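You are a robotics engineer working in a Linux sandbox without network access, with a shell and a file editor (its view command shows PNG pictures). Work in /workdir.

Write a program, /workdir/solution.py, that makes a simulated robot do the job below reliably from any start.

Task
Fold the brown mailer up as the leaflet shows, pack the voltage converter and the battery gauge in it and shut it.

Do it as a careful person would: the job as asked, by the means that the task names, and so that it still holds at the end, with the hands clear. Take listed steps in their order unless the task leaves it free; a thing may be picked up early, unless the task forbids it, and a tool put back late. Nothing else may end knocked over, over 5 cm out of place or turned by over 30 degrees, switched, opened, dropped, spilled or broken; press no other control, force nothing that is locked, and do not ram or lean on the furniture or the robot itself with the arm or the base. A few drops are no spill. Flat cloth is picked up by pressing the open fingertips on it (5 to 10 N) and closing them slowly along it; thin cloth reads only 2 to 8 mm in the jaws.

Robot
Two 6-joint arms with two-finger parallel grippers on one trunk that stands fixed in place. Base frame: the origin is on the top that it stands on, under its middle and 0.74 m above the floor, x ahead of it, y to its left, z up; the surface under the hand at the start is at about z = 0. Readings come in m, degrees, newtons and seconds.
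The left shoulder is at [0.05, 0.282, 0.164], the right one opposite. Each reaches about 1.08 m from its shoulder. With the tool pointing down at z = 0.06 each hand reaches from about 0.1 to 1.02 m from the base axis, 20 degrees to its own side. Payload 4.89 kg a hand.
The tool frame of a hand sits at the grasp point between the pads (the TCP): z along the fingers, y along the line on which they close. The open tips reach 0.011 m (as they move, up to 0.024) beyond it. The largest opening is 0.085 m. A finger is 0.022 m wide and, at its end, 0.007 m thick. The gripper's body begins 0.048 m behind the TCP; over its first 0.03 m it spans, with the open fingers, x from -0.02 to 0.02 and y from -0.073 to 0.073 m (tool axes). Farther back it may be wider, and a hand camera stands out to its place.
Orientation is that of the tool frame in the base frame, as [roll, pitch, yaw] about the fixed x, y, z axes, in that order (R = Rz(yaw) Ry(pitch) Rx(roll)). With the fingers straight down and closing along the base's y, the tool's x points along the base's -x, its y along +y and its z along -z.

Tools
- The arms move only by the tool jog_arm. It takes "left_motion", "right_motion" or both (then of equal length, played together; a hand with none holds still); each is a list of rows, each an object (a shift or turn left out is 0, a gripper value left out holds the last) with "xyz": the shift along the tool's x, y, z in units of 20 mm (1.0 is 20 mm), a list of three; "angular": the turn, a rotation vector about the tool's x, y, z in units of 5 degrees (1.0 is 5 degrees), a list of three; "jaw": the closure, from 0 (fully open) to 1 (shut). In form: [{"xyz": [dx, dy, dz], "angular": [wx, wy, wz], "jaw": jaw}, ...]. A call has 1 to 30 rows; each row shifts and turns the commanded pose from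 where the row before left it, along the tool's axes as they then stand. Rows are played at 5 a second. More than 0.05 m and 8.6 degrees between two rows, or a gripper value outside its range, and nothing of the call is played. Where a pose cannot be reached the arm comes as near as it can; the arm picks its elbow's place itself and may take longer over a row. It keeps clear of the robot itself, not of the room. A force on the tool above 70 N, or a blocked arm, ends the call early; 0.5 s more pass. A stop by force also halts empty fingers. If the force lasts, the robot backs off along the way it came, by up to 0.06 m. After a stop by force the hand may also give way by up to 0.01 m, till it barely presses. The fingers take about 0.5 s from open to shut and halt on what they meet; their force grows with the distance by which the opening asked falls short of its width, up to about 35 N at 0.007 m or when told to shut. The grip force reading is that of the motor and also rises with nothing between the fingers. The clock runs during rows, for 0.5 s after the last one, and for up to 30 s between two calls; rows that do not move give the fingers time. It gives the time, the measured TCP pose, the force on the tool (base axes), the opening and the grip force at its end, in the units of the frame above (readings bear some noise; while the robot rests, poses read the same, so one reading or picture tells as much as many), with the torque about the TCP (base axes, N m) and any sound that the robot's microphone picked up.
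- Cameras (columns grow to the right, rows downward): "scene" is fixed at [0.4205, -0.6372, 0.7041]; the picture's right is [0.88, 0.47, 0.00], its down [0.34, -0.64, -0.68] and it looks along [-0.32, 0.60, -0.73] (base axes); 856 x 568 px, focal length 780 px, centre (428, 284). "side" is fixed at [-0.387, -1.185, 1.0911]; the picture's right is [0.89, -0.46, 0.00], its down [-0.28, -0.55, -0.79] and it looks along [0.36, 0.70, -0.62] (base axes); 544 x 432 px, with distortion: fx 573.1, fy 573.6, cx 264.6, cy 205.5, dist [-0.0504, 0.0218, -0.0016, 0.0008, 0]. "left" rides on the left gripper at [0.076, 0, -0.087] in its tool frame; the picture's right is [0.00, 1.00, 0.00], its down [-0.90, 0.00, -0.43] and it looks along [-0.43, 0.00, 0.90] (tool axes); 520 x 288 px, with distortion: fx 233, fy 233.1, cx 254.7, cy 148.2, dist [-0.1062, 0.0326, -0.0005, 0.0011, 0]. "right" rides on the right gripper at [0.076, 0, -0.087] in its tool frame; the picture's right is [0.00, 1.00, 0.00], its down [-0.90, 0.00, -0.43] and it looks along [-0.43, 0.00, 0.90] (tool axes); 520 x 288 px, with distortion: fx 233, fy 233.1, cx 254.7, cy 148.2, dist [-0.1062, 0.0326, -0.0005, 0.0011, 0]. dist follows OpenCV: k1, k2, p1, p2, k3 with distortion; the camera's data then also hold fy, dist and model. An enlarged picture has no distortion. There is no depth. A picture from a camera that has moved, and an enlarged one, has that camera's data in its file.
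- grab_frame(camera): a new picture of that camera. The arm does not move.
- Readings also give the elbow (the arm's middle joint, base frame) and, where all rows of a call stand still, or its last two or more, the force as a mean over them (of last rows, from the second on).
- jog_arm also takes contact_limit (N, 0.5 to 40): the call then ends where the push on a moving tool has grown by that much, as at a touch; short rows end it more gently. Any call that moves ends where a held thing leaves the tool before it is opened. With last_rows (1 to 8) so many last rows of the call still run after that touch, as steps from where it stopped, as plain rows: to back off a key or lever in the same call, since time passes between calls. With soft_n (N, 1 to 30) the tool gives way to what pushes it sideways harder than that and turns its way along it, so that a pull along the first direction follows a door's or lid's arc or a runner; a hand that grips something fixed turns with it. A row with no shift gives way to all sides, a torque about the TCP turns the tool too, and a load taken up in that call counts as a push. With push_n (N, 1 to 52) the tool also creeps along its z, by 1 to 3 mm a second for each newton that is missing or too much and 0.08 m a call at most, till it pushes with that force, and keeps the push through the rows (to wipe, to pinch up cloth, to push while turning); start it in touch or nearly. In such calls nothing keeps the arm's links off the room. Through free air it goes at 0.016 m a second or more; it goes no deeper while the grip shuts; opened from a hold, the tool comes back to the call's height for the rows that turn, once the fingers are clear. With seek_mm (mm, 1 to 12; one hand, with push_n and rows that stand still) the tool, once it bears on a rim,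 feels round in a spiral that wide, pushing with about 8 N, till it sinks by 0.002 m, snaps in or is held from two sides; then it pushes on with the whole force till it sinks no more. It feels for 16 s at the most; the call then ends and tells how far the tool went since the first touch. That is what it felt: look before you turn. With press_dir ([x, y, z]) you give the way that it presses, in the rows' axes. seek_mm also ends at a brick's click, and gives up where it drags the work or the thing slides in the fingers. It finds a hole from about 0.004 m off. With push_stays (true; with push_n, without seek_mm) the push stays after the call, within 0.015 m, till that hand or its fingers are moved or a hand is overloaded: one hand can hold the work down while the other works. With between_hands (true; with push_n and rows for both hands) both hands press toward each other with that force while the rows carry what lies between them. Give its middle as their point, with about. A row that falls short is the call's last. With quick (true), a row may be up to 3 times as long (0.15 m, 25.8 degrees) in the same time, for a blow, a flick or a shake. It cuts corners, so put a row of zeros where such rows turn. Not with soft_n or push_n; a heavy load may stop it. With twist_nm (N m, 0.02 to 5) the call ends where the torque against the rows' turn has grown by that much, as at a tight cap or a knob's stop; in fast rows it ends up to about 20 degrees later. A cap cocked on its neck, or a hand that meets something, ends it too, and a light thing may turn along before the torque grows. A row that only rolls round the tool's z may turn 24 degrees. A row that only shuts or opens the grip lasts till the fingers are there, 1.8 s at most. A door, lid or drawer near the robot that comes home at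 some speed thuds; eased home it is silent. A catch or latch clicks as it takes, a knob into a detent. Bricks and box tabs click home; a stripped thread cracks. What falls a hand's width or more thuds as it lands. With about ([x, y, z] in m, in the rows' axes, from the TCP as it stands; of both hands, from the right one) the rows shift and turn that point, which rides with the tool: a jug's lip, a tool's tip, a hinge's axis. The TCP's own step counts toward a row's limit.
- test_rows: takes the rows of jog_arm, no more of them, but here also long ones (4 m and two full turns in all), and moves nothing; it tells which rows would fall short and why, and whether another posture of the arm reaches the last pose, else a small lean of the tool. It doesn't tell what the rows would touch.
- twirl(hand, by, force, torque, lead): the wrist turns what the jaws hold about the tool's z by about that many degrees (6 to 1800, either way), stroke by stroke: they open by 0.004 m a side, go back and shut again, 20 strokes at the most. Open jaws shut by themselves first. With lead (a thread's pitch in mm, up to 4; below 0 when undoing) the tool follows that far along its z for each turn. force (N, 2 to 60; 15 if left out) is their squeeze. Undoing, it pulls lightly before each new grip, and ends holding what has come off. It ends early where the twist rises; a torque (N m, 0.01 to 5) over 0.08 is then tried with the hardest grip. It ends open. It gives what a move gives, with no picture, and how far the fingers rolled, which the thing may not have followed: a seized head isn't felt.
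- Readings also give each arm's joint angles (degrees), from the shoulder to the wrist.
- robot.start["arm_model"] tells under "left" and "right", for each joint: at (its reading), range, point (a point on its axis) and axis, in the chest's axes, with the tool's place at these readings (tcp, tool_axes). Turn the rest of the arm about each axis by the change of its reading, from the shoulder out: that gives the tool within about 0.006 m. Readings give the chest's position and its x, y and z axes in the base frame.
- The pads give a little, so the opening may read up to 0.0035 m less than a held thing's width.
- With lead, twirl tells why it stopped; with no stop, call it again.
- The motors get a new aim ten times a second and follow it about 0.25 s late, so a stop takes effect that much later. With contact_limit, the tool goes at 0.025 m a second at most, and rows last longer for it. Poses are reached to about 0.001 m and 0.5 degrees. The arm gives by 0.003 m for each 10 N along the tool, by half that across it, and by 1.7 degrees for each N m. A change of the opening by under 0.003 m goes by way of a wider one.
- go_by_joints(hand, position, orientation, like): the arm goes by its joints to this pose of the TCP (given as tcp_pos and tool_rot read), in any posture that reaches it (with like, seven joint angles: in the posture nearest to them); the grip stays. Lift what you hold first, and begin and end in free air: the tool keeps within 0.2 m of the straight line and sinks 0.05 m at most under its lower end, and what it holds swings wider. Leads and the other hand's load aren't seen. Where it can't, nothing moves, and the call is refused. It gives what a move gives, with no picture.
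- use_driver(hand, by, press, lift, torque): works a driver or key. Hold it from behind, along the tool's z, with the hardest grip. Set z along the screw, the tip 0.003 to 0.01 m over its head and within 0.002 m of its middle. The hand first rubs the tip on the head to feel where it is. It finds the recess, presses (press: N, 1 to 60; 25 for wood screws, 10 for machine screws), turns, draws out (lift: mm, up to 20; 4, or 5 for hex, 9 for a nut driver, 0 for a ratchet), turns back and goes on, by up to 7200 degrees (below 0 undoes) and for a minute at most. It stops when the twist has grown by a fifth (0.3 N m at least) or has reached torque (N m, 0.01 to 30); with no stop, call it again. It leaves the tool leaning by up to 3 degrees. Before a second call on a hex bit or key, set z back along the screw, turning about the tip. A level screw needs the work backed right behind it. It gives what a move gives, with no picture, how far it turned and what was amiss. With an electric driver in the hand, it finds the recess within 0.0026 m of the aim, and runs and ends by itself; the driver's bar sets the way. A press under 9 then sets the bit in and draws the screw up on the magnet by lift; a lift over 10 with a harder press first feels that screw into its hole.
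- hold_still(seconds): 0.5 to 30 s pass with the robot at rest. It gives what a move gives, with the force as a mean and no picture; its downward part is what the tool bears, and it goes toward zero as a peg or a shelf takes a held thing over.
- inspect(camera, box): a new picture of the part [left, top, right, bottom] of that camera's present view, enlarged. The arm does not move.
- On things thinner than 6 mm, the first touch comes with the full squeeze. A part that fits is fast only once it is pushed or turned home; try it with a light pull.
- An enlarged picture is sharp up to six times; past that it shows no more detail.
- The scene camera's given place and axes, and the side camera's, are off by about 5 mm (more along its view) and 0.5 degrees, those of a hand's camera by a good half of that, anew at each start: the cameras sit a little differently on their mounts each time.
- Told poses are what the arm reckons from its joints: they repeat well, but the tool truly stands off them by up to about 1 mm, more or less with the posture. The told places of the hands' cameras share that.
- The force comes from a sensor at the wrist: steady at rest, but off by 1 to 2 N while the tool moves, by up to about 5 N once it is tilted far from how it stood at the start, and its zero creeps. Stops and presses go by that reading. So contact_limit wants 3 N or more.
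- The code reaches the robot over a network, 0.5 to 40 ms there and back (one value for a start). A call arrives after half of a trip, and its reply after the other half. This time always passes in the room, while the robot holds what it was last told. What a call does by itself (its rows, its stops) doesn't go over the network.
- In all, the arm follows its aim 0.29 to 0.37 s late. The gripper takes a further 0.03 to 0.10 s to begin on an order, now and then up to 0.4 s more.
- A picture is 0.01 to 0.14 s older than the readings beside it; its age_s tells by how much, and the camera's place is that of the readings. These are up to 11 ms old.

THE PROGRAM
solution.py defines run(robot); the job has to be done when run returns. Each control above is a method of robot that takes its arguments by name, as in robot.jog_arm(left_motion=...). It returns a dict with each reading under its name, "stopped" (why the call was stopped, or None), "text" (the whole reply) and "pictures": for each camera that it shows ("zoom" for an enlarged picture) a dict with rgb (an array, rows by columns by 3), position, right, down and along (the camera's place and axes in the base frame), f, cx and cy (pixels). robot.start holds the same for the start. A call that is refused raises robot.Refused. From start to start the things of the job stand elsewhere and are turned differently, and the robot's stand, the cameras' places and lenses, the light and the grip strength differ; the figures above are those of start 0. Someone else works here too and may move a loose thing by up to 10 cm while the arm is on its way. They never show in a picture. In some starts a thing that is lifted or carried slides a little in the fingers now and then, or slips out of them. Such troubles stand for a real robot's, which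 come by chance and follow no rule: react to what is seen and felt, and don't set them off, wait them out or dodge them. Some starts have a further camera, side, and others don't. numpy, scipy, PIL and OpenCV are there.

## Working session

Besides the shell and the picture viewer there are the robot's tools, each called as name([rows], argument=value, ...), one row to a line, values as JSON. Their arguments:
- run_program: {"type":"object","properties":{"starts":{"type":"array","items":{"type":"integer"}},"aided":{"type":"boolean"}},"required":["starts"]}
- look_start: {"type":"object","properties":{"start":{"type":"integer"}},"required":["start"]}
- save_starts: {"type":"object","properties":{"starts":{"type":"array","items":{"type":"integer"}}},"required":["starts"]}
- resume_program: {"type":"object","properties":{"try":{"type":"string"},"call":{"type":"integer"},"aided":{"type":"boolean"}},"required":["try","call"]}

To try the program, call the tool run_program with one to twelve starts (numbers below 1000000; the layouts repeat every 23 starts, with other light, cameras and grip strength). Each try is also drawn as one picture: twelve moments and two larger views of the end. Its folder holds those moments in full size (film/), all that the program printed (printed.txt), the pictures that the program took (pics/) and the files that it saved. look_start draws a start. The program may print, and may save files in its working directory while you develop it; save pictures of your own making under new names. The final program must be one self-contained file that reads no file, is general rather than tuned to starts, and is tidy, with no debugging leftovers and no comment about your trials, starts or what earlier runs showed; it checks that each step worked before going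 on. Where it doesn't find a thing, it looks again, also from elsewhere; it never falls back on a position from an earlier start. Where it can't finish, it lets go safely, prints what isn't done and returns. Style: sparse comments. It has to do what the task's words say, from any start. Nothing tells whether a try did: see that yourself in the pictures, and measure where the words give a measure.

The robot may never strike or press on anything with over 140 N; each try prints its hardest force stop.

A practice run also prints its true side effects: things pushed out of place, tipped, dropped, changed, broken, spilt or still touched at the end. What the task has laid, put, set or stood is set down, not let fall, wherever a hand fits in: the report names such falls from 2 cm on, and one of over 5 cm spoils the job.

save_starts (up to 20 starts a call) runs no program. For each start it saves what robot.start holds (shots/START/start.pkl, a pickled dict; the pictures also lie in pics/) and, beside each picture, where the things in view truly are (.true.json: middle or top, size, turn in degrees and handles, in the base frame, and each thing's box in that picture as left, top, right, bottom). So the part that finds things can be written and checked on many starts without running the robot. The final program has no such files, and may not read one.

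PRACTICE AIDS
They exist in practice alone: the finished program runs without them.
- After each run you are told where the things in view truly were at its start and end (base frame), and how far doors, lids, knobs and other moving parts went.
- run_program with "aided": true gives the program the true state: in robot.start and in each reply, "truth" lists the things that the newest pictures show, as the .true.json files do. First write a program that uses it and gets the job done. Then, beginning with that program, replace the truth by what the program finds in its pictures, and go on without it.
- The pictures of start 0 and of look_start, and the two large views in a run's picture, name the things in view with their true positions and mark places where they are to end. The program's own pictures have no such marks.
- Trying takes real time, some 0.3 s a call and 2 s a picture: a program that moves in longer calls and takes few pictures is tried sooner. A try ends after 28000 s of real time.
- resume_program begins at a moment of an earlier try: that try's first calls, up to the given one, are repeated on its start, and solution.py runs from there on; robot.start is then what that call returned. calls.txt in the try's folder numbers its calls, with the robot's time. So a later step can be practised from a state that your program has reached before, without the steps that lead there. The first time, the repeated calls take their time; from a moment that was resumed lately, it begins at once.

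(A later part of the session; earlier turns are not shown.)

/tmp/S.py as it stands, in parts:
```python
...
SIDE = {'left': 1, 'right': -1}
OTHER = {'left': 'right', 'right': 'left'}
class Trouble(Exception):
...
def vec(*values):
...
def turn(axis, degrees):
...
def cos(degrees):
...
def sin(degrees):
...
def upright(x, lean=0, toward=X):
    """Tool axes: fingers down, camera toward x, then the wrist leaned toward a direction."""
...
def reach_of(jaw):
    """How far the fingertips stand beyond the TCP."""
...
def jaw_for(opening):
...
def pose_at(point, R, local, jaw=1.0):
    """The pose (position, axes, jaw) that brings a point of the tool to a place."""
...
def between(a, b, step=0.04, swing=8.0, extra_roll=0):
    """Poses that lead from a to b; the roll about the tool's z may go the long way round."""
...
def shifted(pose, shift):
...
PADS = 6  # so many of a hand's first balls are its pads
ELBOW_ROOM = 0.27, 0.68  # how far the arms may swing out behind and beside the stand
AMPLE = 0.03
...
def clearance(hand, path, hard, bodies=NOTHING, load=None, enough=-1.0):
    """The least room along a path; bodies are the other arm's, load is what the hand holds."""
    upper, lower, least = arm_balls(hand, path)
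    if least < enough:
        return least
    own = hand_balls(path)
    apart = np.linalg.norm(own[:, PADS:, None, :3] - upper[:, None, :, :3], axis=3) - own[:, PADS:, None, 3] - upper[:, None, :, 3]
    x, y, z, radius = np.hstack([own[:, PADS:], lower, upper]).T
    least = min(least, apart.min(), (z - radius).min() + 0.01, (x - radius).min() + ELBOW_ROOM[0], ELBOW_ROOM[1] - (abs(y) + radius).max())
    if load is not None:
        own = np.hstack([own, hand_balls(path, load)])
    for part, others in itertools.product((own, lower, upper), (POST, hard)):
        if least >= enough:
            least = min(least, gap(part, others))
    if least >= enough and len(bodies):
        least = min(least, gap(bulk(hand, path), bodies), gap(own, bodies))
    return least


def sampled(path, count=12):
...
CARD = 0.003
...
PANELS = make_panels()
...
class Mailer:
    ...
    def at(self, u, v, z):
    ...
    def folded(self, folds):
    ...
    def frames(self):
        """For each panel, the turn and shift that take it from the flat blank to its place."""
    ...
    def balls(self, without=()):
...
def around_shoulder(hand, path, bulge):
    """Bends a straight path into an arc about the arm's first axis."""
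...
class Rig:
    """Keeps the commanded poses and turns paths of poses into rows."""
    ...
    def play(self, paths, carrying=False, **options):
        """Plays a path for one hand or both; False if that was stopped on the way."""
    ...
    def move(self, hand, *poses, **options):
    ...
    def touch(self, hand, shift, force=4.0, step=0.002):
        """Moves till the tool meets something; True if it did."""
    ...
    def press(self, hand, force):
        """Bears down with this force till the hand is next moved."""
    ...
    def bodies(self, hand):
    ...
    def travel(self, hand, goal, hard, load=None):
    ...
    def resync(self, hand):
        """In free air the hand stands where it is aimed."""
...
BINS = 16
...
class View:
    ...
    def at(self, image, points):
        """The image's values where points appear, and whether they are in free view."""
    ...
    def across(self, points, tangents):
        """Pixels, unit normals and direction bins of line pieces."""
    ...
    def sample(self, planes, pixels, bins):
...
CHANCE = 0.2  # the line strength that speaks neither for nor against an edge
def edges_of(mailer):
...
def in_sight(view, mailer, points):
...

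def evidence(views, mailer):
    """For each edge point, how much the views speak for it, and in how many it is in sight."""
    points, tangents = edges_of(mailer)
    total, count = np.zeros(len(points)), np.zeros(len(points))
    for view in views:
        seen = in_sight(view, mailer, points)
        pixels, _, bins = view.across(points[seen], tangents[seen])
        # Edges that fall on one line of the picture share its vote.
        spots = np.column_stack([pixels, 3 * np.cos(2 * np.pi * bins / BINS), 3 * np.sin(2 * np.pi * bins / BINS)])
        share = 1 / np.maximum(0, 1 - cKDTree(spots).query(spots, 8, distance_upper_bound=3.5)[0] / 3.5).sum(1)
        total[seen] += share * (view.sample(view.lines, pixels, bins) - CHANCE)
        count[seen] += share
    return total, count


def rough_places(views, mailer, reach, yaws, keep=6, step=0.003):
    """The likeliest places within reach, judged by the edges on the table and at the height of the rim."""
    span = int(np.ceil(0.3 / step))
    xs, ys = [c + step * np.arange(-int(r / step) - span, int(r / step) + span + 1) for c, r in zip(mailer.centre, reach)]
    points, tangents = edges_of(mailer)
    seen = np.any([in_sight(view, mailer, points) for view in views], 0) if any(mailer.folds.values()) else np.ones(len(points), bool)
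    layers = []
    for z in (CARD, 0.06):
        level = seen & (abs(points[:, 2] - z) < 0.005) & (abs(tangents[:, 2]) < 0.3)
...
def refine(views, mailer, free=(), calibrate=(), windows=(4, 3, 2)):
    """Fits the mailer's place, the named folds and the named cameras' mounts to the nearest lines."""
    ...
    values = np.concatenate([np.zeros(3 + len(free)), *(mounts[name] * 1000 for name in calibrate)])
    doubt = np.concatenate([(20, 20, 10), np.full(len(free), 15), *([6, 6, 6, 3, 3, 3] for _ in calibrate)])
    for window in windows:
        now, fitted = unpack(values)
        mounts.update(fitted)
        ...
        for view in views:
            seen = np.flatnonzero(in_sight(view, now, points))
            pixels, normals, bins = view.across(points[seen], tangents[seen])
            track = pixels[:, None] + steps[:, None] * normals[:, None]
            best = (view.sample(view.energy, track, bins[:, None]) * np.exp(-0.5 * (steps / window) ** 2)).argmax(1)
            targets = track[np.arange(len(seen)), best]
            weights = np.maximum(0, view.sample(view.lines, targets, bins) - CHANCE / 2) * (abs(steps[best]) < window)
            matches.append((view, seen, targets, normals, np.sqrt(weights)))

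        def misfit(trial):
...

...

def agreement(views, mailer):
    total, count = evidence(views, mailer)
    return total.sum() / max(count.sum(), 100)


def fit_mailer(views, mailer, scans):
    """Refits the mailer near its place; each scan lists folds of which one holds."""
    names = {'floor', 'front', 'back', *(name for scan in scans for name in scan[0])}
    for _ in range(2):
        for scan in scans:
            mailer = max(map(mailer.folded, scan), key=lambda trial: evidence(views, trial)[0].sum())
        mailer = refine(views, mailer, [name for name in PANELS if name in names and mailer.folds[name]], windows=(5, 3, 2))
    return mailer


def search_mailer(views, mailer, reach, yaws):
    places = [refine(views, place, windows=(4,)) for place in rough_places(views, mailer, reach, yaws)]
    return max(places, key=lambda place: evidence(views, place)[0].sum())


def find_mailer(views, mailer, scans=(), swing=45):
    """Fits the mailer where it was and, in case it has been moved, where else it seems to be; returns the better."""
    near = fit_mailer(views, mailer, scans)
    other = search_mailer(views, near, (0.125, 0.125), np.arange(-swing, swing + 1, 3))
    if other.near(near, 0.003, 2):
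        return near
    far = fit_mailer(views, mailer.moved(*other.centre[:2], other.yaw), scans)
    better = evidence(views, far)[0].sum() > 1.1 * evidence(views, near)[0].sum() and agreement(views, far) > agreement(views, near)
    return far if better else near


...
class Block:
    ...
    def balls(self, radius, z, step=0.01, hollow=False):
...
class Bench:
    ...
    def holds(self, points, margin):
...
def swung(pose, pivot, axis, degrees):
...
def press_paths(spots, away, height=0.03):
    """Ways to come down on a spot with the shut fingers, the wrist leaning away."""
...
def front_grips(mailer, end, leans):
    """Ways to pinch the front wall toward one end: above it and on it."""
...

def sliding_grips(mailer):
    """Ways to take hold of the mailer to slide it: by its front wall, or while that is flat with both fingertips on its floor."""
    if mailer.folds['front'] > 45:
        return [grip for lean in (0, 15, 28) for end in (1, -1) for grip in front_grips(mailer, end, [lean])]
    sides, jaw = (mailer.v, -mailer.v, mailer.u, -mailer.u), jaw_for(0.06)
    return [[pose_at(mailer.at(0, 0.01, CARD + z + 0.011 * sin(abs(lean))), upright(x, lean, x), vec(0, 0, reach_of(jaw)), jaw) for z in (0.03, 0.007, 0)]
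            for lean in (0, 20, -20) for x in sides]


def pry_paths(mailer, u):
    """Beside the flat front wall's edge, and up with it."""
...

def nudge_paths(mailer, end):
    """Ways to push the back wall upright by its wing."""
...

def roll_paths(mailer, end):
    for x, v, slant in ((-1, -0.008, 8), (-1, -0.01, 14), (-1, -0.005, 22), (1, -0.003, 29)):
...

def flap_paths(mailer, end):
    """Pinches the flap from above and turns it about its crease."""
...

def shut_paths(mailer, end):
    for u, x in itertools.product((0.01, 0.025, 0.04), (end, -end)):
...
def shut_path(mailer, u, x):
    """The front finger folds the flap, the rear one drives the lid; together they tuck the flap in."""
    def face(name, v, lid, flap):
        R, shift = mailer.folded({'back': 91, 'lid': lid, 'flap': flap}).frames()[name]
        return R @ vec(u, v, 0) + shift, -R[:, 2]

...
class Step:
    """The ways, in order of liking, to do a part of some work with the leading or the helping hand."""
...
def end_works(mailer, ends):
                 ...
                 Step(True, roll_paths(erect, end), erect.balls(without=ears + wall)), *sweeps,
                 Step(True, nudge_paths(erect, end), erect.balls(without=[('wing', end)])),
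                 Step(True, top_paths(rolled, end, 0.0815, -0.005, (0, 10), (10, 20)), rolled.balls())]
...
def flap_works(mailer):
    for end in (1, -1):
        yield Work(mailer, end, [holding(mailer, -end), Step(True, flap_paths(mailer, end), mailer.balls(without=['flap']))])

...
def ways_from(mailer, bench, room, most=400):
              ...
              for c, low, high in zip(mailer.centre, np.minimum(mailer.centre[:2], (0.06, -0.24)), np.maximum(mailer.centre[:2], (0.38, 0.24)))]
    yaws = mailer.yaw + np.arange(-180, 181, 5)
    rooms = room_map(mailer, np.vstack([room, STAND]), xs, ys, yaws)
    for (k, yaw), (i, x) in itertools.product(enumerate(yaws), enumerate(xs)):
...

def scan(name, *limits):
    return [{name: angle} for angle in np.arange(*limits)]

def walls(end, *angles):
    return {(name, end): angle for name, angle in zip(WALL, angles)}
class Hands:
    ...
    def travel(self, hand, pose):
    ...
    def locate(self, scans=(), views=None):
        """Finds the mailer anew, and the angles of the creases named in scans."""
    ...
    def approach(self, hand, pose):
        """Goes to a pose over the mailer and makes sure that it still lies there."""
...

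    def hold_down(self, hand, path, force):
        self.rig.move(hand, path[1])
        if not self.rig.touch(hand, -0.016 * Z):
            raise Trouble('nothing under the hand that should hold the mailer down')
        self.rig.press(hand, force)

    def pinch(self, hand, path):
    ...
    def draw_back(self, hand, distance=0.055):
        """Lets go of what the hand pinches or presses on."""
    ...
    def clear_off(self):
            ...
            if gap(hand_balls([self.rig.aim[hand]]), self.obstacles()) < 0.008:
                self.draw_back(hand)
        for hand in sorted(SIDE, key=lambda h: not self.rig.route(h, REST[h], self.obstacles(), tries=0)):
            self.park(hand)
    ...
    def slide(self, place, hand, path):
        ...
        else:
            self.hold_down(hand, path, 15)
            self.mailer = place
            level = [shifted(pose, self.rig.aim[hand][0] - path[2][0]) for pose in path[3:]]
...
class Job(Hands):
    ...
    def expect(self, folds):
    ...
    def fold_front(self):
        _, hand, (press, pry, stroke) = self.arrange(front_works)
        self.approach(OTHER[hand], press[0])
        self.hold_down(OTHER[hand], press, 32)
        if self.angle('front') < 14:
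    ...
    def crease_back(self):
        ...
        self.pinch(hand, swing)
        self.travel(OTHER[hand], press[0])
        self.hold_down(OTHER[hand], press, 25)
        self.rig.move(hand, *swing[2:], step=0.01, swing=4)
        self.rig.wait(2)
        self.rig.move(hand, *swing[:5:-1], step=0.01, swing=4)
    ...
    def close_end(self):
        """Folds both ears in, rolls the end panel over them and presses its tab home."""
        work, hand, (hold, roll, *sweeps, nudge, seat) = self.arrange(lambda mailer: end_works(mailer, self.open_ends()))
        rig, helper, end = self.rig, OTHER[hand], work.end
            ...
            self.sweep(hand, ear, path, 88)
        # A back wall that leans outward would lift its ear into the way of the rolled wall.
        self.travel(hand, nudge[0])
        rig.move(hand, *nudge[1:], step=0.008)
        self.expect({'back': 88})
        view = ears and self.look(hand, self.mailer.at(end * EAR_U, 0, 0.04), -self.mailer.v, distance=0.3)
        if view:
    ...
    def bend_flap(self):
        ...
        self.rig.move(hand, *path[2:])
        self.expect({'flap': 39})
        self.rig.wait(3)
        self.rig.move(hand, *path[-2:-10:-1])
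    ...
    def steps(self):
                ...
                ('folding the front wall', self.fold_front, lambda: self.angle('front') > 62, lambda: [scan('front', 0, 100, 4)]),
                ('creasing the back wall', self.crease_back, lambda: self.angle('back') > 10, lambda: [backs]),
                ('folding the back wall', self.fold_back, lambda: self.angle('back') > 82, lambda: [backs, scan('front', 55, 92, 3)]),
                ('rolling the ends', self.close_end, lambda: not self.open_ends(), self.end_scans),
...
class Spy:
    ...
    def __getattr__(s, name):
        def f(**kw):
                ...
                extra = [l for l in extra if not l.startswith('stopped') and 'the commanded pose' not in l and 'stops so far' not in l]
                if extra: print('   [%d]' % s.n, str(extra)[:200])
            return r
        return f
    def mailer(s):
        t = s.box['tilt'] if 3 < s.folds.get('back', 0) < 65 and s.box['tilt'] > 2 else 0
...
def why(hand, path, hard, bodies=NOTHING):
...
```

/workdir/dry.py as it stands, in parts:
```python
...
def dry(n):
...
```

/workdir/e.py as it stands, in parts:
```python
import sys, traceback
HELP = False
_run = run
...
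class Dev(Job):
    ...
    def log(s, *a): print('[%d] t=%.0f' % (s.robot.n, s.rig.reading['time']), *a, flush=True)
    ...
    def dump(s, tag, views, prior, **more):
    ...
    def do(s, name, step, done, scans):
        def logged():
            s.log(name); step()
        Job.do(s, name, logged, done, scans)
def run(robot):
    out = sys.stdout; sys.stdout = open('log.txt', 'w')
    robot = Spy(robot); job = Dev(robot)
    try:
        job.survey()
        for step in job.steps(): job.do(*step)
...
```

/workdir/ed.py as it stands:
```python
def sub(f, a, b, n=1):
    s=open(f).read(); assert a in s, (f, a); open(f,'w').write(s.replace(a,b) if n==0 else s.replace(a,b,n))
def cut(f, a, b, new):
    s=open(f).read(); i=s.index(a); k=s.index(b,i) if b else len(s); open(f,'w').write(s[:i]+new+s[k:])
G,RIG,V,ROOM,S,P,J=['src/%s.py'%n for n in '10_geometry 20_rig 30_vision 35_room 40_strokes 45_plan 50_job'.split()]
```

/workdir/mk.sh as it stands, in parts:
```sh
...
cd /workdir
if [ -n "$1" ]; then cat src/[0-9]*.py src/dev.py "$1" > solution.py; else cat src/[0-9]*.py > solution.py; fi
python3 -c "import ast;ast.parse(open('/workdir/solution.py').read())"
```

```bash
cd /workdir; python3 - <<'E'
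from ed import *
# 1 room
sub(G,"ELBOW_ROOM = 0.27, 0.68  # how far the arms may swing out behind and beside the stand","ELBOW_ROOM = 0.27, 0.64, 0.61  # how far the arms may swing out behind, beside and ahead of the stand")
sub(G,"    least = min(least, apart.min(), (z - radius).min() + 0.01, (x - radius).min() + ELBOW_ROOM[0], ELBOW_ROOM[1] - (abs(y) + radius).max())\n",
"    least = min(least, apart.min(), (z - radius).min() + 0.01, *(limit - (way + radius).max() for limit, way in zip(ELBOW_ROOM, (-x, abs(y), x))))\n")
# 2 flat drag
cut(S,"def sliding_grips(mailer):","def pry_paths",'''def sliding_grips(mailer):
    """Ways to take hold of the mailer to slide it: by its front wall, or while that is flat by pressing on its floor."""
    if mailer.folds['front'] > 45:
        return [grip for lean in (0, 15, 28) for end in (1, -1) for grip in front_grips(mailer, end, [lean])]
    return [path for away in (X, -X) for path in press_paths([mailer.at(0, 0, CARD)], away)]


''')
sub(P,"    yaws = mailer.yaw + np.arange(-180, 181, 5)\n","    # A hand that only presses on the flat blank cannot turn it.\n    yaws = mailer.yaw + (np.arange(-180, 181, 5) if mailer.folds['front'] > 45 else np.zeros(1))\n")
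cut(J,"            self.hold_down(hand, path, 15)\n","        self.draw_back(hand)\n        self.locate()","""            self.touch_down(hand, path)
            self.mailer = place
            level = [shifted(pose, self.rig.aim[hand][0] - path[2][0]) for pose in sampled(path[2:], 13)]
            self.rig.play({hand: (level[:1] * 5 + level[1:])[:30]}, carrying=True, push_n=18, press_dir=(path[2][1].T @ -Z).tolist())
            self.rig.resync(hand)
""")
sub(J,"""    def hold_down(self, hand, path, force):
        self.rig.move(hand, path[1])
        if not self.rig.touch(hand, -0.016 * Z):
            raise Trouble('nothing under the hand that should hold the mailer down')
        self.rig.press(hand, force)
""","""    def touch_down(self, hand, path):
        self.rig.move(hand, path[1])
        if not self.rig.touch(hand, -0.016 * Z):
            raise Trouble('nothing under the hand that should press on the mailer')

    def hold_down(self, hand, path, force):
        self.approach(hand, path[0])
        self.touch_down(hand, path)
        self.rig.press(hand, force)
""")
t=open(J).read()
t=t.replace("        self.approach(OTHER[hand], press[0])\n        self.hold_down(","        self.hold_down(")
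t=t.replace("        self.travel(OTHER[hand], press[0])\n        self.hold_down(OTHER[hand], press, 25)\n","        self.travel(OTHER[hand], press[0])\n        self.touch_down(OTHER[hand], press)\n        self.rig.press(OTHER[hand], 25)\n")
open(J,'w').write(t)
# 3 nudge
cut(S,"def nudge_paths(mailer, end):","def roll_paths","")
cut(S,"def flap_paths(mailer, end):","def shut_paths",'''def flap_paths(mailer, end, back, angles):
    """Pinches the flap from above, which draws the back wall to an angle, and turns the flap about its crease."""
    R, shift = mailer.folded({'back': back}).frames()['flap']
    along, hinge = R[:, 1], R @ vec(0.035 * end, 0.21, CARD / 2) + shift
    slant = np.degrees(np.arctan2(-along @ mailer.v, along[2]))
    for lean, x in itertools.product((10, 25, 0), (end, -end)):
        axes = turn(mailer.u, slant) @ upright(x * mailer.u, lean, end * mailer.u)
        above, on = [pose_at(hinge + r * along, axes, vec(0, 0, reach_of(1)), jaw_for(0.076)) for r in (0.065, 0.02)]
        yield [above, on] + [swung((*on[:2], 1), hinge, mailer.u, a) for a in angles]


''')
sub(P,"Step(True, nudge_paths(erect, end), erect.balls(without=[('wing', end)])),","Step(True, flap_paths(erect, end, 87.5, [0]), erect.balls(without=['flap'])),")
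sub(P,"Step(True, flap_paths(mailer, end), mailer.balls(without=['flap']))","Step(True, flap_paths(mailer, end, 90, range(0, 81, 5)), mailer.balls(without=['flap']))")
sub(J,"(hold, roll, *sweeps, nudge, seat)","(hold, roll, *sweeps, flap, seat)")
sub(J,"""        # A back wall that leans outward would lift its ear into the way of the rolled wall.
        self.travel(hand, nudge[0])
        rig.move(hand, *nudge[1:], step=0.008)
        self.expect({'back': 88})
""","""        # Leaning outward, the back wall would lift its ear into the rolled wall's way; leaning inward, its wing.
        self.travel(hand, flap[0])
        self.pinch(hand, flap)
        self.expect({'back': 87.5})
        self.draw_back(hand)
""")
sub(J,"        self.expect({'flap': 39})\n","        self.expect({'back': 89, 'flap': 39})\n")
# 4 shut
sub(S,"""    def face(name, v, lid, flap):
        R, shift = mailer.folded({'back': 91, 'lid': lid, 'flap': flap}).frames()[name]""","""    def face(name, v, lid, flap):
        wall = np.interp(flap, (rest - 20, rest + 20), (min(mailer.folds['back'], 89) - 3, 91))
        R, shift = mailer.folded({'back': wall, 'lid': lid, 'flap': flap}).frames()[name]""")
# 5 vision
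cut(V,"def evidence(views, mailer):","def rough_places",'''def sighted(view, mailer, points, tangents):
    """Which edge points a view shows; their pixels, normals and bins; and their share in the line that they fall on."""
    seen = np.flatnonzero(in_sight(view, mailer, points))
    pixels, normals, bins = view.across(points[seen], tangents[seen])
    spots = np.column_stack([pixels, 3 * cos(360 * bins / BINS), 3 * sin(360 * bins / BINS)])
    crowd = np.maximum(0, 1 - cKDTree(spots).query(spots, 8, distance_upper_bound=3.5)[0] / 3.5).sum(1)
    return seen, pixels, normals, bins, 1 / crowd


def evidence(views, mailer):
    """How much the views speak for the mailer's edges, and how much of them is in sight."""
    edges, total, count = edges_of(mailer), 0, 0
    for view in views:
        _, pixels, _, bins, share = sighted(view, mailer, *edges)
        total, count = total + share @ (view.sample(view.lines, pixels, bins) - CHANCE), count + share.sum()
    return total, count


''')
sub(V,"""            seen = np.flatnonzero(in_sight(view, now, points))
            pixels, normals, bins = view.across(points[seen], tangents[seen])
""","""            seen, pixels, normals, bins, share = sighted(view, now, points, tangents)
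""")
sub(V,"weights = np.maximum(0,","weights = share * np.maximum(0,")
cut(V,"def agreement(views, mailer):","def search_mailer",'''def agreement(views, mailer):
    total, count = evidence(views, mailer)
    return total / max(count, 60)


def scan(name, *limits):
    return [{name: angle} for angle in np.arange(*limits)]


def fit_mailer(views, expected, scans):
    """Refits the mailer near its place; each scan lists folds of which one holds. What is hidden stays as expected."""
    def merit(trial):
        return evidence(views, trial)[0] - sum(min(3, 0.1 * abs(trial.folds[name] - expected.folds[name])) for name in names)

    names, mailer = {name for trials in scans for name in trials[0]}, expected
    scans = [scan(name, 60, 101, 3) for name in ('back', 'front') if expected.folds[name] > 55 and name not in names] + list(scans)
    names |= {'floor', 'front', 'back'}
    for _ in range(2):
        for trials in scans:
            mailer = max(mailer, *map(mailer.folded, trials), key=merit)
        mailer = refine(views, mailer, [name for name in PANELS if name in names and mailer.folds[name]], windows=(5, 3, 2))
    return mailer


''')
t=open(V).read().replace("evidence(views, place)[0].sum()","evidence(views, place)[0]").replace("evidence(views, far)[0].sum()","evidence(views, far)[0]").replace("evidence(views, near)[0].sum()","evidence(views, near)[0]"); open(V,'w').write(t)
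cut(J,"def scan(name, *limits):","def walls","")
sub(J,"lambda: [backs, scan('front', 55, 92, 3)]","lambda: [backs]")
t=open('e.py').read()
t=t.replace("""            s.log(name); step()
""","""            s.log(name)
            try: step()
            except Trouble as e:
                s.troubles += 1
                if s.troubles > LIMIT: raise RuntimeError(str(e))
                raise
""").replace("    n = 0\n","    n = 0; troubles = 0\n",1).replace("HELP = False","LIMIT = 2")
open('e.py','w').write(t)
t=open('src/dev.py').read()
t=t.replace("                if extra: print('   [%d]' % s.n, str(extra)[:200])\n","""                if extra: print('   [%d]' % s.n, str(extra)[:200])
                if 'leant' in r['text'] or 'out of reach' in r['text']:
                    for h in SIDE: print('    ', h, r[h + '_tcp_pos'], r[h + '_tool_rot'], 'elbow', r[h + '_elbow'])
""")
open('src/dev.py','w').write(t)
E
grep -n "evidence(" src/*.py | grep sum; ./mk.sh e0.py; cp solution.py /tmp/S.py; export OMP_NUM_THREADS=1; (nohup python3 dry.py 0 16 18 1 2 3 4 5 7 8 > a.txt 2>&1 &  nohup python3 dry.py 6 9 10 11 12 13 14 15 17 19 20 21 22 > b.txt 2>&1 & sleep 560); cat a.txt b.txt
```

```text
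src/30_vision.py:236:        return evidence(views, trial)[0] - sum(min(3, 0.1 * abs(trial.folds[name] - expected.folds[name])) for name in names)
0 (15,13,-64) | clpl [l15 (30,-34)] | fowa FAIL the hands find no room to work @arrange<fold_front<dry cpu 14 t 19
16 (14,8,-101) | clpl [l15 (30,-32)] | fowa ->l(26,9,-101) L015 | crwa L-15 | fowa ->l(20,-5,-156) L-14 | roen FAIL the hands find no room to work @arrange<close_end<dry cpu 98 t 304
18 (14,11,-101) | clpl | fowa ->l(26,9,-101) L013 | crwa L-20 | fowa ->l(20,9,-136) R+16 | roen ->l(21,9,-116) ->l(24,9,-71) R+3 ->l(31,16,74) R-13 | papa [l11 (26,-34)] ->l(31,13,79) L07 [l7 (31,15)] R04 [r6 (30,10)] | bewi R-20 ->l(31,13,74) L+16 | befl ->l(30,8,69) R-14 | shli L+8 cpu 152 t 976
1 (22,-12,110) | clpl | fowa R020 | crwa ->l(30,-8,100) L+15 | fowa ->l(33,-7,95) R-18 | roen ->l(31,-8,75) L+11 ->l(32,11,100) R-13 | papa L07 [l7 (31,13)] L06 [l6 (32,8)] | bewi R-19 ->l(35,10,75) L+20 | befl R-14 | shli L+8 cpu 49 t 891
2 (16,-8,74) | clpl | fowa L019 | crwa L+17 | fowa ->l(24,-6,189) L-12 | roen ->l(24,-6,234) L-14 ->l(28,3,289) R+18 | papa [l12 (26,30)] L07 [r7 (27,5)] R06 [r6 (29,0)] | bewi R+20 L-13 | befl R+14 | shli R+7 cpu 39 t 823
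3 (23,-2,69) | clpl [l15 (28,28)] | fowa R020 | crwa ->l(28,-4,59) L+20 | fowa ->l(27,-13,9) L+20 | roen ->l(29,-11,74) L+15 ->l(26,-8,224) L-16 | papa L07 [l7 (28,-7)] [l15 (26,30)] L06 [r6 (24,-10)] | bewi L-20 ->l(27,-3,269) R+20 | befl L-14 | shli R+7 cpu 51 t 905
4 (16,-12,92) | clpl | fowa L020 | crwa ->l(23,-17,2) L+20 | fowa ->r(23,-13,-78) L-13 | roen ->r(21,-13,-163) FAIL the right hand finds no free way @travel<park<look_round cpu 38 t 323
5 (20,-18,114) | clpl [l15 (28,34)] | fowa R013 | crwa ->l(26,-5,149) L-18 | fowa ->l(30,-3,184) L-11 | roen ->l(32,-6,239) L-16 ->l(32,-1,284) R+18 | papa L07 [l7 (31,2)] R06 [l6 (33,-3)] | bewi R+19 L-20 | befl L-14 | shli R+7 cpu 52 t 836
7 (20,-10,106) | clpl | fowa L020 | crwa ->l(20,16,196) L-14 | fowa ->l(23,12,256) R+13 | roen ->l(20,-12,201) NOLOOK L-13 FAIL the right hand finds no free way @travel<approach<hold_front cpu 38 t 305
6 (16,14,-99) | clpl [l15 (28,-34)] | fowa L08 | crwa ->l(14,11,-84) L-10 | fowa ->r(19,8,-44) R+10 | roen ->l(29,18,71) R-15 ->l(30,22,61) L+3 | papa L06 [l7 (31,25)] R04 [r6 (28,20)] | bewi L+19 R-9 | befl ->l(20,12,81) R-13 | shli ->l(24,13,106) L+8 cpu 117 t 970
9 (19,-8,108) | clpl | fowa L020 | crwa ->l(26,3,153) L+14 | fowa ->l(27,9,183) R-15 | roen ->r(28,-16,83) L+15 ->l(29,14,83) R-12 | papa [l15 (26,30)] R06 [r7 (28,12)] L04 [l4 (29,17)] | bewi R-19 ->l(26,17,43) L+20 | befl L+14 | shli ->l(25,9,93) L+8 cpu 83 t 947
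10 (20,-8,76) | clpl | fowa R020 | crwa L+20 | fowa ->l(24,-5,246) R+20 | roen ->l(24,-1,236) L-15 ->r(24,3,301) R+18 | papa L04 [l4 (25,1)] L06 [l6 (23,5)] | bewi R+19 ->r(25,-1,281) L-20 | befl L-14 | shli R+7 cpu 47 t 835
11 (11,-15,98) | clpl [l15 (24,28)] | fowa ->r(12,-15,98) R015 | crwa ->l(22,1,153) R-18 | fowa ->l(23,9,243) L-17 | roen ->l(22,0,213) ->l(22,-10,203) L-11 ->r(23,2,303) R+18 | papa FAIL the right hand finds no free way @travel<carry_thing<put_aside cpu 82 t 667
12 (14,-16,104) | clpl [l15 (24,28)] | fowa R017 | crwa ->l(21,-2,144) L-6 | fowa ->l(20,10,239) R+19 | roen ->l(21,2,219) ->l(21,-2,234) L-3 ->r(22,6,304) R+5 | papa L07 [l7 (21,9)] [l11 (24,30)] L04 [l4 (24,4)] | bewi R+20 ->r(20,-5,294) L-20 | befl ->r(20,-3,274) L-14 | shli R+7 cpu 100 t 981
13 (15,-16,55) | clpl [l15 (24,28)] | fowa ->r(22,-18,55) R015 | crwa ->l(23,-16,75) R-12 | fowa FAIL the hands find no room to work @arrange<fold_back<dry cpu 38 t 211
14 (28,-8,88) | clpl [l15 (26,30)] | fowa L020 | crwa R-20 | fowa ->l(31,-7,188) R-14 | roen ->l(31,-7,243) L-18 ->l(33,-2,288) R+18 | papa L07 [l7 (33,0)] L06 [l6 (34,-5)] | bewi R+19 L-20 | befl L-14 | shli R+8 cpu 49 t 793
15 (18,-7,110) | clpl [l15 (28,30)] | fowa L020 | crwa ->l(29,-7,100) L+18 | fowa ->l(23,-5,195) L-20 | roen ->l(25,-0,235) L-14 ->r(25,1,305) R+18 | papa R07 FAIL the right hand finds no free way @travel<carry_thing<pack cpu 41 t 584
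```

```bash
cd /workdir; sleep 120; tail -n 1 a.txt; tail -n 5 b.txt; cat dbg.py | head -30; cat > t.py <<'E'
exec(open('dry.py').read().split("if __name__")[0])
_t=Rig.travel
def travel(s,hand,goal,hard,load=None):
    try: _t(s,hand,goal,hard,load)
    except Cramped:
        b=s.bodies(OTHER[hand]); a=s.aim[hand]
        print('  from',a[0],Rotation.from_matrix(a[1]).as_euler('xyz',True).round(),why(hand,[a],hard,b),'to',goal[0],Rotation.from_matrix(goal[1]).as_euler('xyz',True).round(),why(hand,[goal],hard,b),'load',load is not None)
        for extra in (0,360):
            P=around_shoulder(hand,[a]+between(a,goal,.03,7,extra),0); print('  ',[why(hand,[p],hard,b) for p in P[::max(1,len(P)//8)]])
        pickle.dump((hand,dict(s.aim),goal,hard,load),open('/tmp/route%d.pkl'%N,'wb'))
        raise
Rig.travel=travel
for N in map(int,sys.argv[1:]): dry(N)
E
export OMP_NUM_THREADS=1; (python3 t.py 4 7 > a2.txt 2>&1 & python3 t.py 11 15 > b2.txt 2>&1; wait); cut -c1-260 a2.txt b2.txt
```

```text
8 (14,-19,109) | clpl [l15 (26,30)] | fowa ->r(14,-18,109) R011 | crwa ->l(28,-20,64) R-13 | fowa ->l(27,-20,-1) L+20 | roen ->l(28,-11,69) L+13 ->l(25,-6,224) L-13 | papa L06 [l6 (24,-8)] L06 [l6 (27,-4)] | bewi L-19 ->l(25,1,249) R+20 | befl ->l(25,1,274) R+14 | shli R+7 cpu 77 t 984
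12 (14,-16,104) | clpl [l15 (24,28)] | fowa R017 | crwa ->l(21,-2,144) L-6 | fowa ->l(20,10,239) R+19 | roen ->l(21,2,219) ->l(21,-2,234) L-3 ->r(22,6,304) R+5 | papa L07 [l7 (21,9)] [l11 (24,30)] L04 [l4 (24,4)] | bewi R+20 ->r(20,-5,294) L-20 | befl ->r(20,-3,274) L-14 | shli R+7 cpu 100 t 981
13 (15,-16,55) | clpl [l15 (24,28)] | fowa ->r(22,-18,55) R015 | crwa ->l(23,-16,75) R-12 | fowa FAIL the hands find no room to work @arrange<fold_back<dry cpu 38 t 211
14 (28,-8,88) | clpl [l15 (26,30)] | fowa L020 | crwa R-20 | fowa ->l(31,-7,188) R-14 | roen ->l(31,-7,243) L-18 ->l(33,-2,288) R+18 | papa L07 [l7 (33,0)] L06 [l6 (34,-5)] | bewi R+19 L-20 | befl L-14 | shli R+8 cpu 49 t 793
15 (18,-7,110) | clpl [l15 (28,30)] | fowa L020 | crwa ->l(29,-7,100) L+18 | fowa ->l(23,-5,195) L-20 | roen ->l(25,-0,235) L-14 ->r(25,1,305) R+18 | papa R07 FAIL the right hand finds no free way @travel<carry_thing<pack cpu 41 t 584
17 (14,-14,92) | clpl [l15 (26,30)] | fowa R011 | crwa ->l(22,-4,142) L-14 | fowa ->l(26,-7,207) L-15 | roen ->l(26,-5,237) L-18 ->r(25,-1,307) R+13 | papa L06 [l7 (24,1)] L04 [r6 (27,-3)] | bewi R+19 L-10 | befl ->r(25,4,322) R+14 | shli R+8 cpu 60 t 880
import sys
ns=sys.argv[1:]; sys.argv=['x']
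exec(open('dry.py').read().split("if __name__")[0])
def trav(self,hand,goal,hard,load=None,_t=Rig.travel):
    try: _t(self,hand,goal,hard,load)
    except Trouble:
        b=self.bodies(OTHER[hand]); s=self.aim[hand]
        print('ROUTE',hand,s[0],'->',goal[0],'z',goal[1][:,2],'x',goal[1][:,0],'other at',self.aim[OTHER[hand]][0])
        for n,p in (('start',s),('goal',goal)):
            print('  ',n,[why(hand,[shifted(p,h*Z)],hard,b) for h in (0,.04,.1,.2)],[why(hand,[shifted(p,-h*p[1][:,2])],hard,b) for h in (.04,.1,.2)])
        raise
Rig.travel=trav
for n in ns:
    j=dry(int(n)); o=j.out[-1]
    if 'fold_front' in o and 'room' in o: explain(list(front_works(j.mailer)),j.room())
    if 'transfer' in o:
        t=j.things[0]; print(t.centre,t.yaw)
        for h in SIDE: print(h,[why(h,g,j.room(t)-GIVE,PARKED[OTHER[h]]) for g in list(thing_grips(t))[:16]])
  from [ 0.1728 -0.1241  0.2867] [-180.    7.  152.] beside 24 to [ 0.46 -0.47  0.38] [180.   0. 180.] upper-room 21 load False
   ['beside 24', 'behind 29', 'table 29', 'table 29', 'table 29', 'upper-room 16', 'upper-room 6', 'upper-room 9', 'upper-room 21']
   ['beside 24', 'behind 29', 'table 29', 'reach -5', 'table 29', 'upper-room 16', 'upper-room 6', 'upper-room 9', 'upper-room 21']
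4 (16,-12,92) | clpl | fowa L020 | crwa ->l(23,-17,2) L+20 | fowa ->r(23,-13,-78) L-13 | roen ->r(21,-13,-163) FAIL the right hand finds no free way @travel<travel<park cpu 62 t 323
  from [ 0.46 -0.47  0.38] [-180.    0. -180.] upper-room 23 to [ 0.1356 -0.0513  0.0974] [-159.    7. -156.] hand-room 26 load False
   ['upper-room 23', 'upper-room 10', 'upper-room 6', 'upper-room 14', 'table 29', 'table 29', 'table 29', 'hand-room 23', 'hand-room -8', 'table 29', 'hand-room 28']
   ['upper-room 23', 'upper-room 7', 'upper-room 9', 'table 29', 'reach -7', 'table 29', 'hand-room 14', 'hand-room 29', 'hand-room 25']
7 (20,-10,106) | clpl | fowa L020 | crwa ->l(20,16,196) L-14 | fowa ->l(23,12,256) R+13 | roen ->l(20,-12,201) NOLOOK L-13 FAIL the right hand finds no free way @travel<travel<approach cpu 74 t 305
  from [ 0.46 -0.47  0.38] [180.   0. 180.] table 29 to [0.0189 0.2725 0.0904] [-180.   30. -149.] hand-other 5 load False
   ['table 29', 'table 29', 'table 29', 'table 29', 'table 29', 'hand-room 21', 'hand-room 2', 'hand-other -72']
   ['table 29', 'table 29', 'table 29', 'table 29', 'reach 11', 'table 29', 'hand-room -3', 'hand-other -57', 'hand-other 5']
11 (11,-15,98) | clpl [l15 (24,28)] | fowa ->r(12,-15,98) R015 | crwa ->l(22,1,153) R-18 | fowa ->l(23,9,243) L-17 | roen ->l(22,0,213) ->l(22,-10,203) L-11 ->r(23,2,303) R+18 | papa FAIL the right hand finds no free way @travel<travel<carry_thing cpu 122 t 66
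  from [ 0.46 -0.47  0.38] [-180.   -0.  180.] table 29 to [0.016  0.2001 0.0903] [180.  22. 179.] hand-other 24 load False
   ['table 29', 'table 29', 'table 29', 'table 29', 'table 29', 'table 29', 'hand-room 15', 'hand-room -8', 'hand-other -15', 'hand-other -39']
   ['table 29', 'table 29', 'table 29', 'table 29', 'table 29', 'reach 10', 'hand-room -14', 'hand-other -23', 'hand-other -53']
15 (18,-7,110) | clpl [l15 (28,30)] | fowa L020 | crwa ->l(29,-7,100) L+18 | fowa ->l(23,-5,195) L-20 | roen ->l(25,-0,235) L-14 ->r(25,1,305) R+18 | papa R07 FAIL the right hand finds no free way @travel<travel<carry_thing cpu 47 t 584
```

```bash
cd /workdir; ls; wc -l src/*; tail -40 b.txt
```

```text
a.txt
a2.txt
b.txt
b2.txt
benches.pkl
crop.py
dbg.py
dbg2.py
dev.py
draw.py
dry.py
e.py
e0.py
ed.py
ev.py
fake.py
lay.py
lay2.py
layouts.pkl
lg.sh
mk.sh
mkbench.py
mont.py
mos.py
old
pics
runs
shots
solution.py
src
start0
t.py
t2.py
tr.py
tt.sh
tv.py
tw.py
tw.sh
v.png
v2.png
x.py
  290 src/10_geometry.py
  139 src/20_rig.py
  261 src/30_vision.py
  144 src/35_room.py
  216 src/40_strokes.py
  252 src/45_plan.py
  541 src/50_job.py
   73 src/dev.py
 1916 total
6 (16,14,-99) | clpl [l15 (28,-34)] | fowa L08 | crwa ->l(14,11,-84) L-10 | fowa ->r(19,8,-44) R+10 | roen ->l(29,18,71) R-15 ->l(30,22,61) L+3 | papa L06 [l7 (31,25)] R04 [r6 (28,20)] | bewi L+19 R-9 | befl ->l(20,12,81) R-13 | shli ->l(24,13,106) L+8 cpu 117 t 970
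9 (19,-8,108) | clpl | fowa L020 | crwa ->l(26,3,153) L+14 | fowa ->l(27,9,183) R-15 | roen ->r(28,-16,83) L+15 ->l(29,14,83) R-12 | papa [l15 (26,30)] R06 [r7 (28,12)] L04 [l4 (29,17)] | bewi R-19 ->l(26,17,43) L+20 | befl L+14 | shli ->l(25,9,93) L+8 cpu 83 t 947
10 (20,-8,76) | clpl | fowa R020 | crwa L+20 | fowa ->l(24,-5,246) R+20 | roen ->l(24,-1,236) L-15 ->r(24,3,301) R+18 | papa L04 [l4 (25,1)] L06 [l6 (23,5)] | bewi R+19 ->r(25,-1,281) L-20 | befl L-14 | shli R+7 cpu 47 t 835
11 (11,-15,98) | clpl [l15 (24,28)] | fowa ->r(12,-15,98) R015 | crwa ->l(22,1,153) R-18 | fowa ->l(23,9,243) L-17 | roen ->l(22,0,213) ->l(22,-10,203) L-11 ->r(23,2,303) R+18 | papa FAIL the right hand finds no free way @travel<carry_thing<put_aside cpu 82 t 667
12 (14,-16,104) | clpl [l15 (24,28)] | fowa R017 | crwa ->l(21,-2,144) L-6 | fowa ->l(20,10,239) R+19 | roen ->l(21,2,219) ->l(21,-2,234) L-3 ->r(22,6,304) R+5 | papa L07 [l7 (21,9)] [l11 (24,30)] L04 [l4 (24,4)] | bewi R+20 ->r(20,-5,294) L-20 | befl ->r(20,-3,274) L-14 | shli R+7 cpu 100 t 981
13 (15,-16,55) | clpl [l15 (24,28)] | fowa ->r(22,-18,55) R015 | crwa ->l(23,-16,75) R-12 | fowa FAIL the hands find no room to work @arrange<fold_back<dry cpu 38 t 211
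14 (28,-8,88) | clpl [l15 (26,30)] | fowa L020 | crwa R-20 | fowa ->l(31,-7,188) R-14 | roen ->l(31,-7,243) L-18 ->l(33,-2,288) R+18 | papa L07 [l7 (33,0)] L06 [l6 (34,-5)] | bewi R+19 L-20 | befl L-14 | shli R+8 cpu 49 t 793
15 (18,-7,110) | clpl [l15 (28,30)] | fowa L020 | crwa ->l(29,-7,100) L+18 | fowa ->l(23,-5,195) L-20 | roen ->l(25,-0,235) L-14 ->r(25,1,305) R+18 | papa R07 FAIL the right hand finds no free way @travel<carry_thing<pack cpu 41 t 584
17 (14,-14,92) | clpl [l15 (26,30)] | fowa R011 | crwa ->l(22,-4,142) L-14 | fowa ->l(26,-7,207) L-15 | roen ->l(26,-5,237) L-18 ->r(25,-1,307) R+13 | papa L06 [l7 (24,1)] L04 [r6 (27,-3)] | bewi R+19 L-10 | befl ->r(25,4,322) R+14 | shli R+8 cpu 60 t 880
19 (16,-11,118) | clpl [l15 (24,28)] | fowa L013 | crwa ->l(21,-3,143) L-4 | fowa FAIL the hands find no room to work @arrange<fold_back<dry cpu 102 t 176
20 (18,-10,58) | clpl | fowa R020 | crwa L+19 | fowa ->l(26,-11,-42) NOLOOK R+13 | roen ->r(26,-11,-57) ->r(28,-2,-122) L-18 ->l(26,4,-72) R+12 | papa L06 [r7 (27,2)] [l15 (28,32)] L06 [l6 (25,7)] | bewi R+20 ->l(25,3,-92) L-13 | befl R+14 | shli R+7 cpu 127 t 861
```

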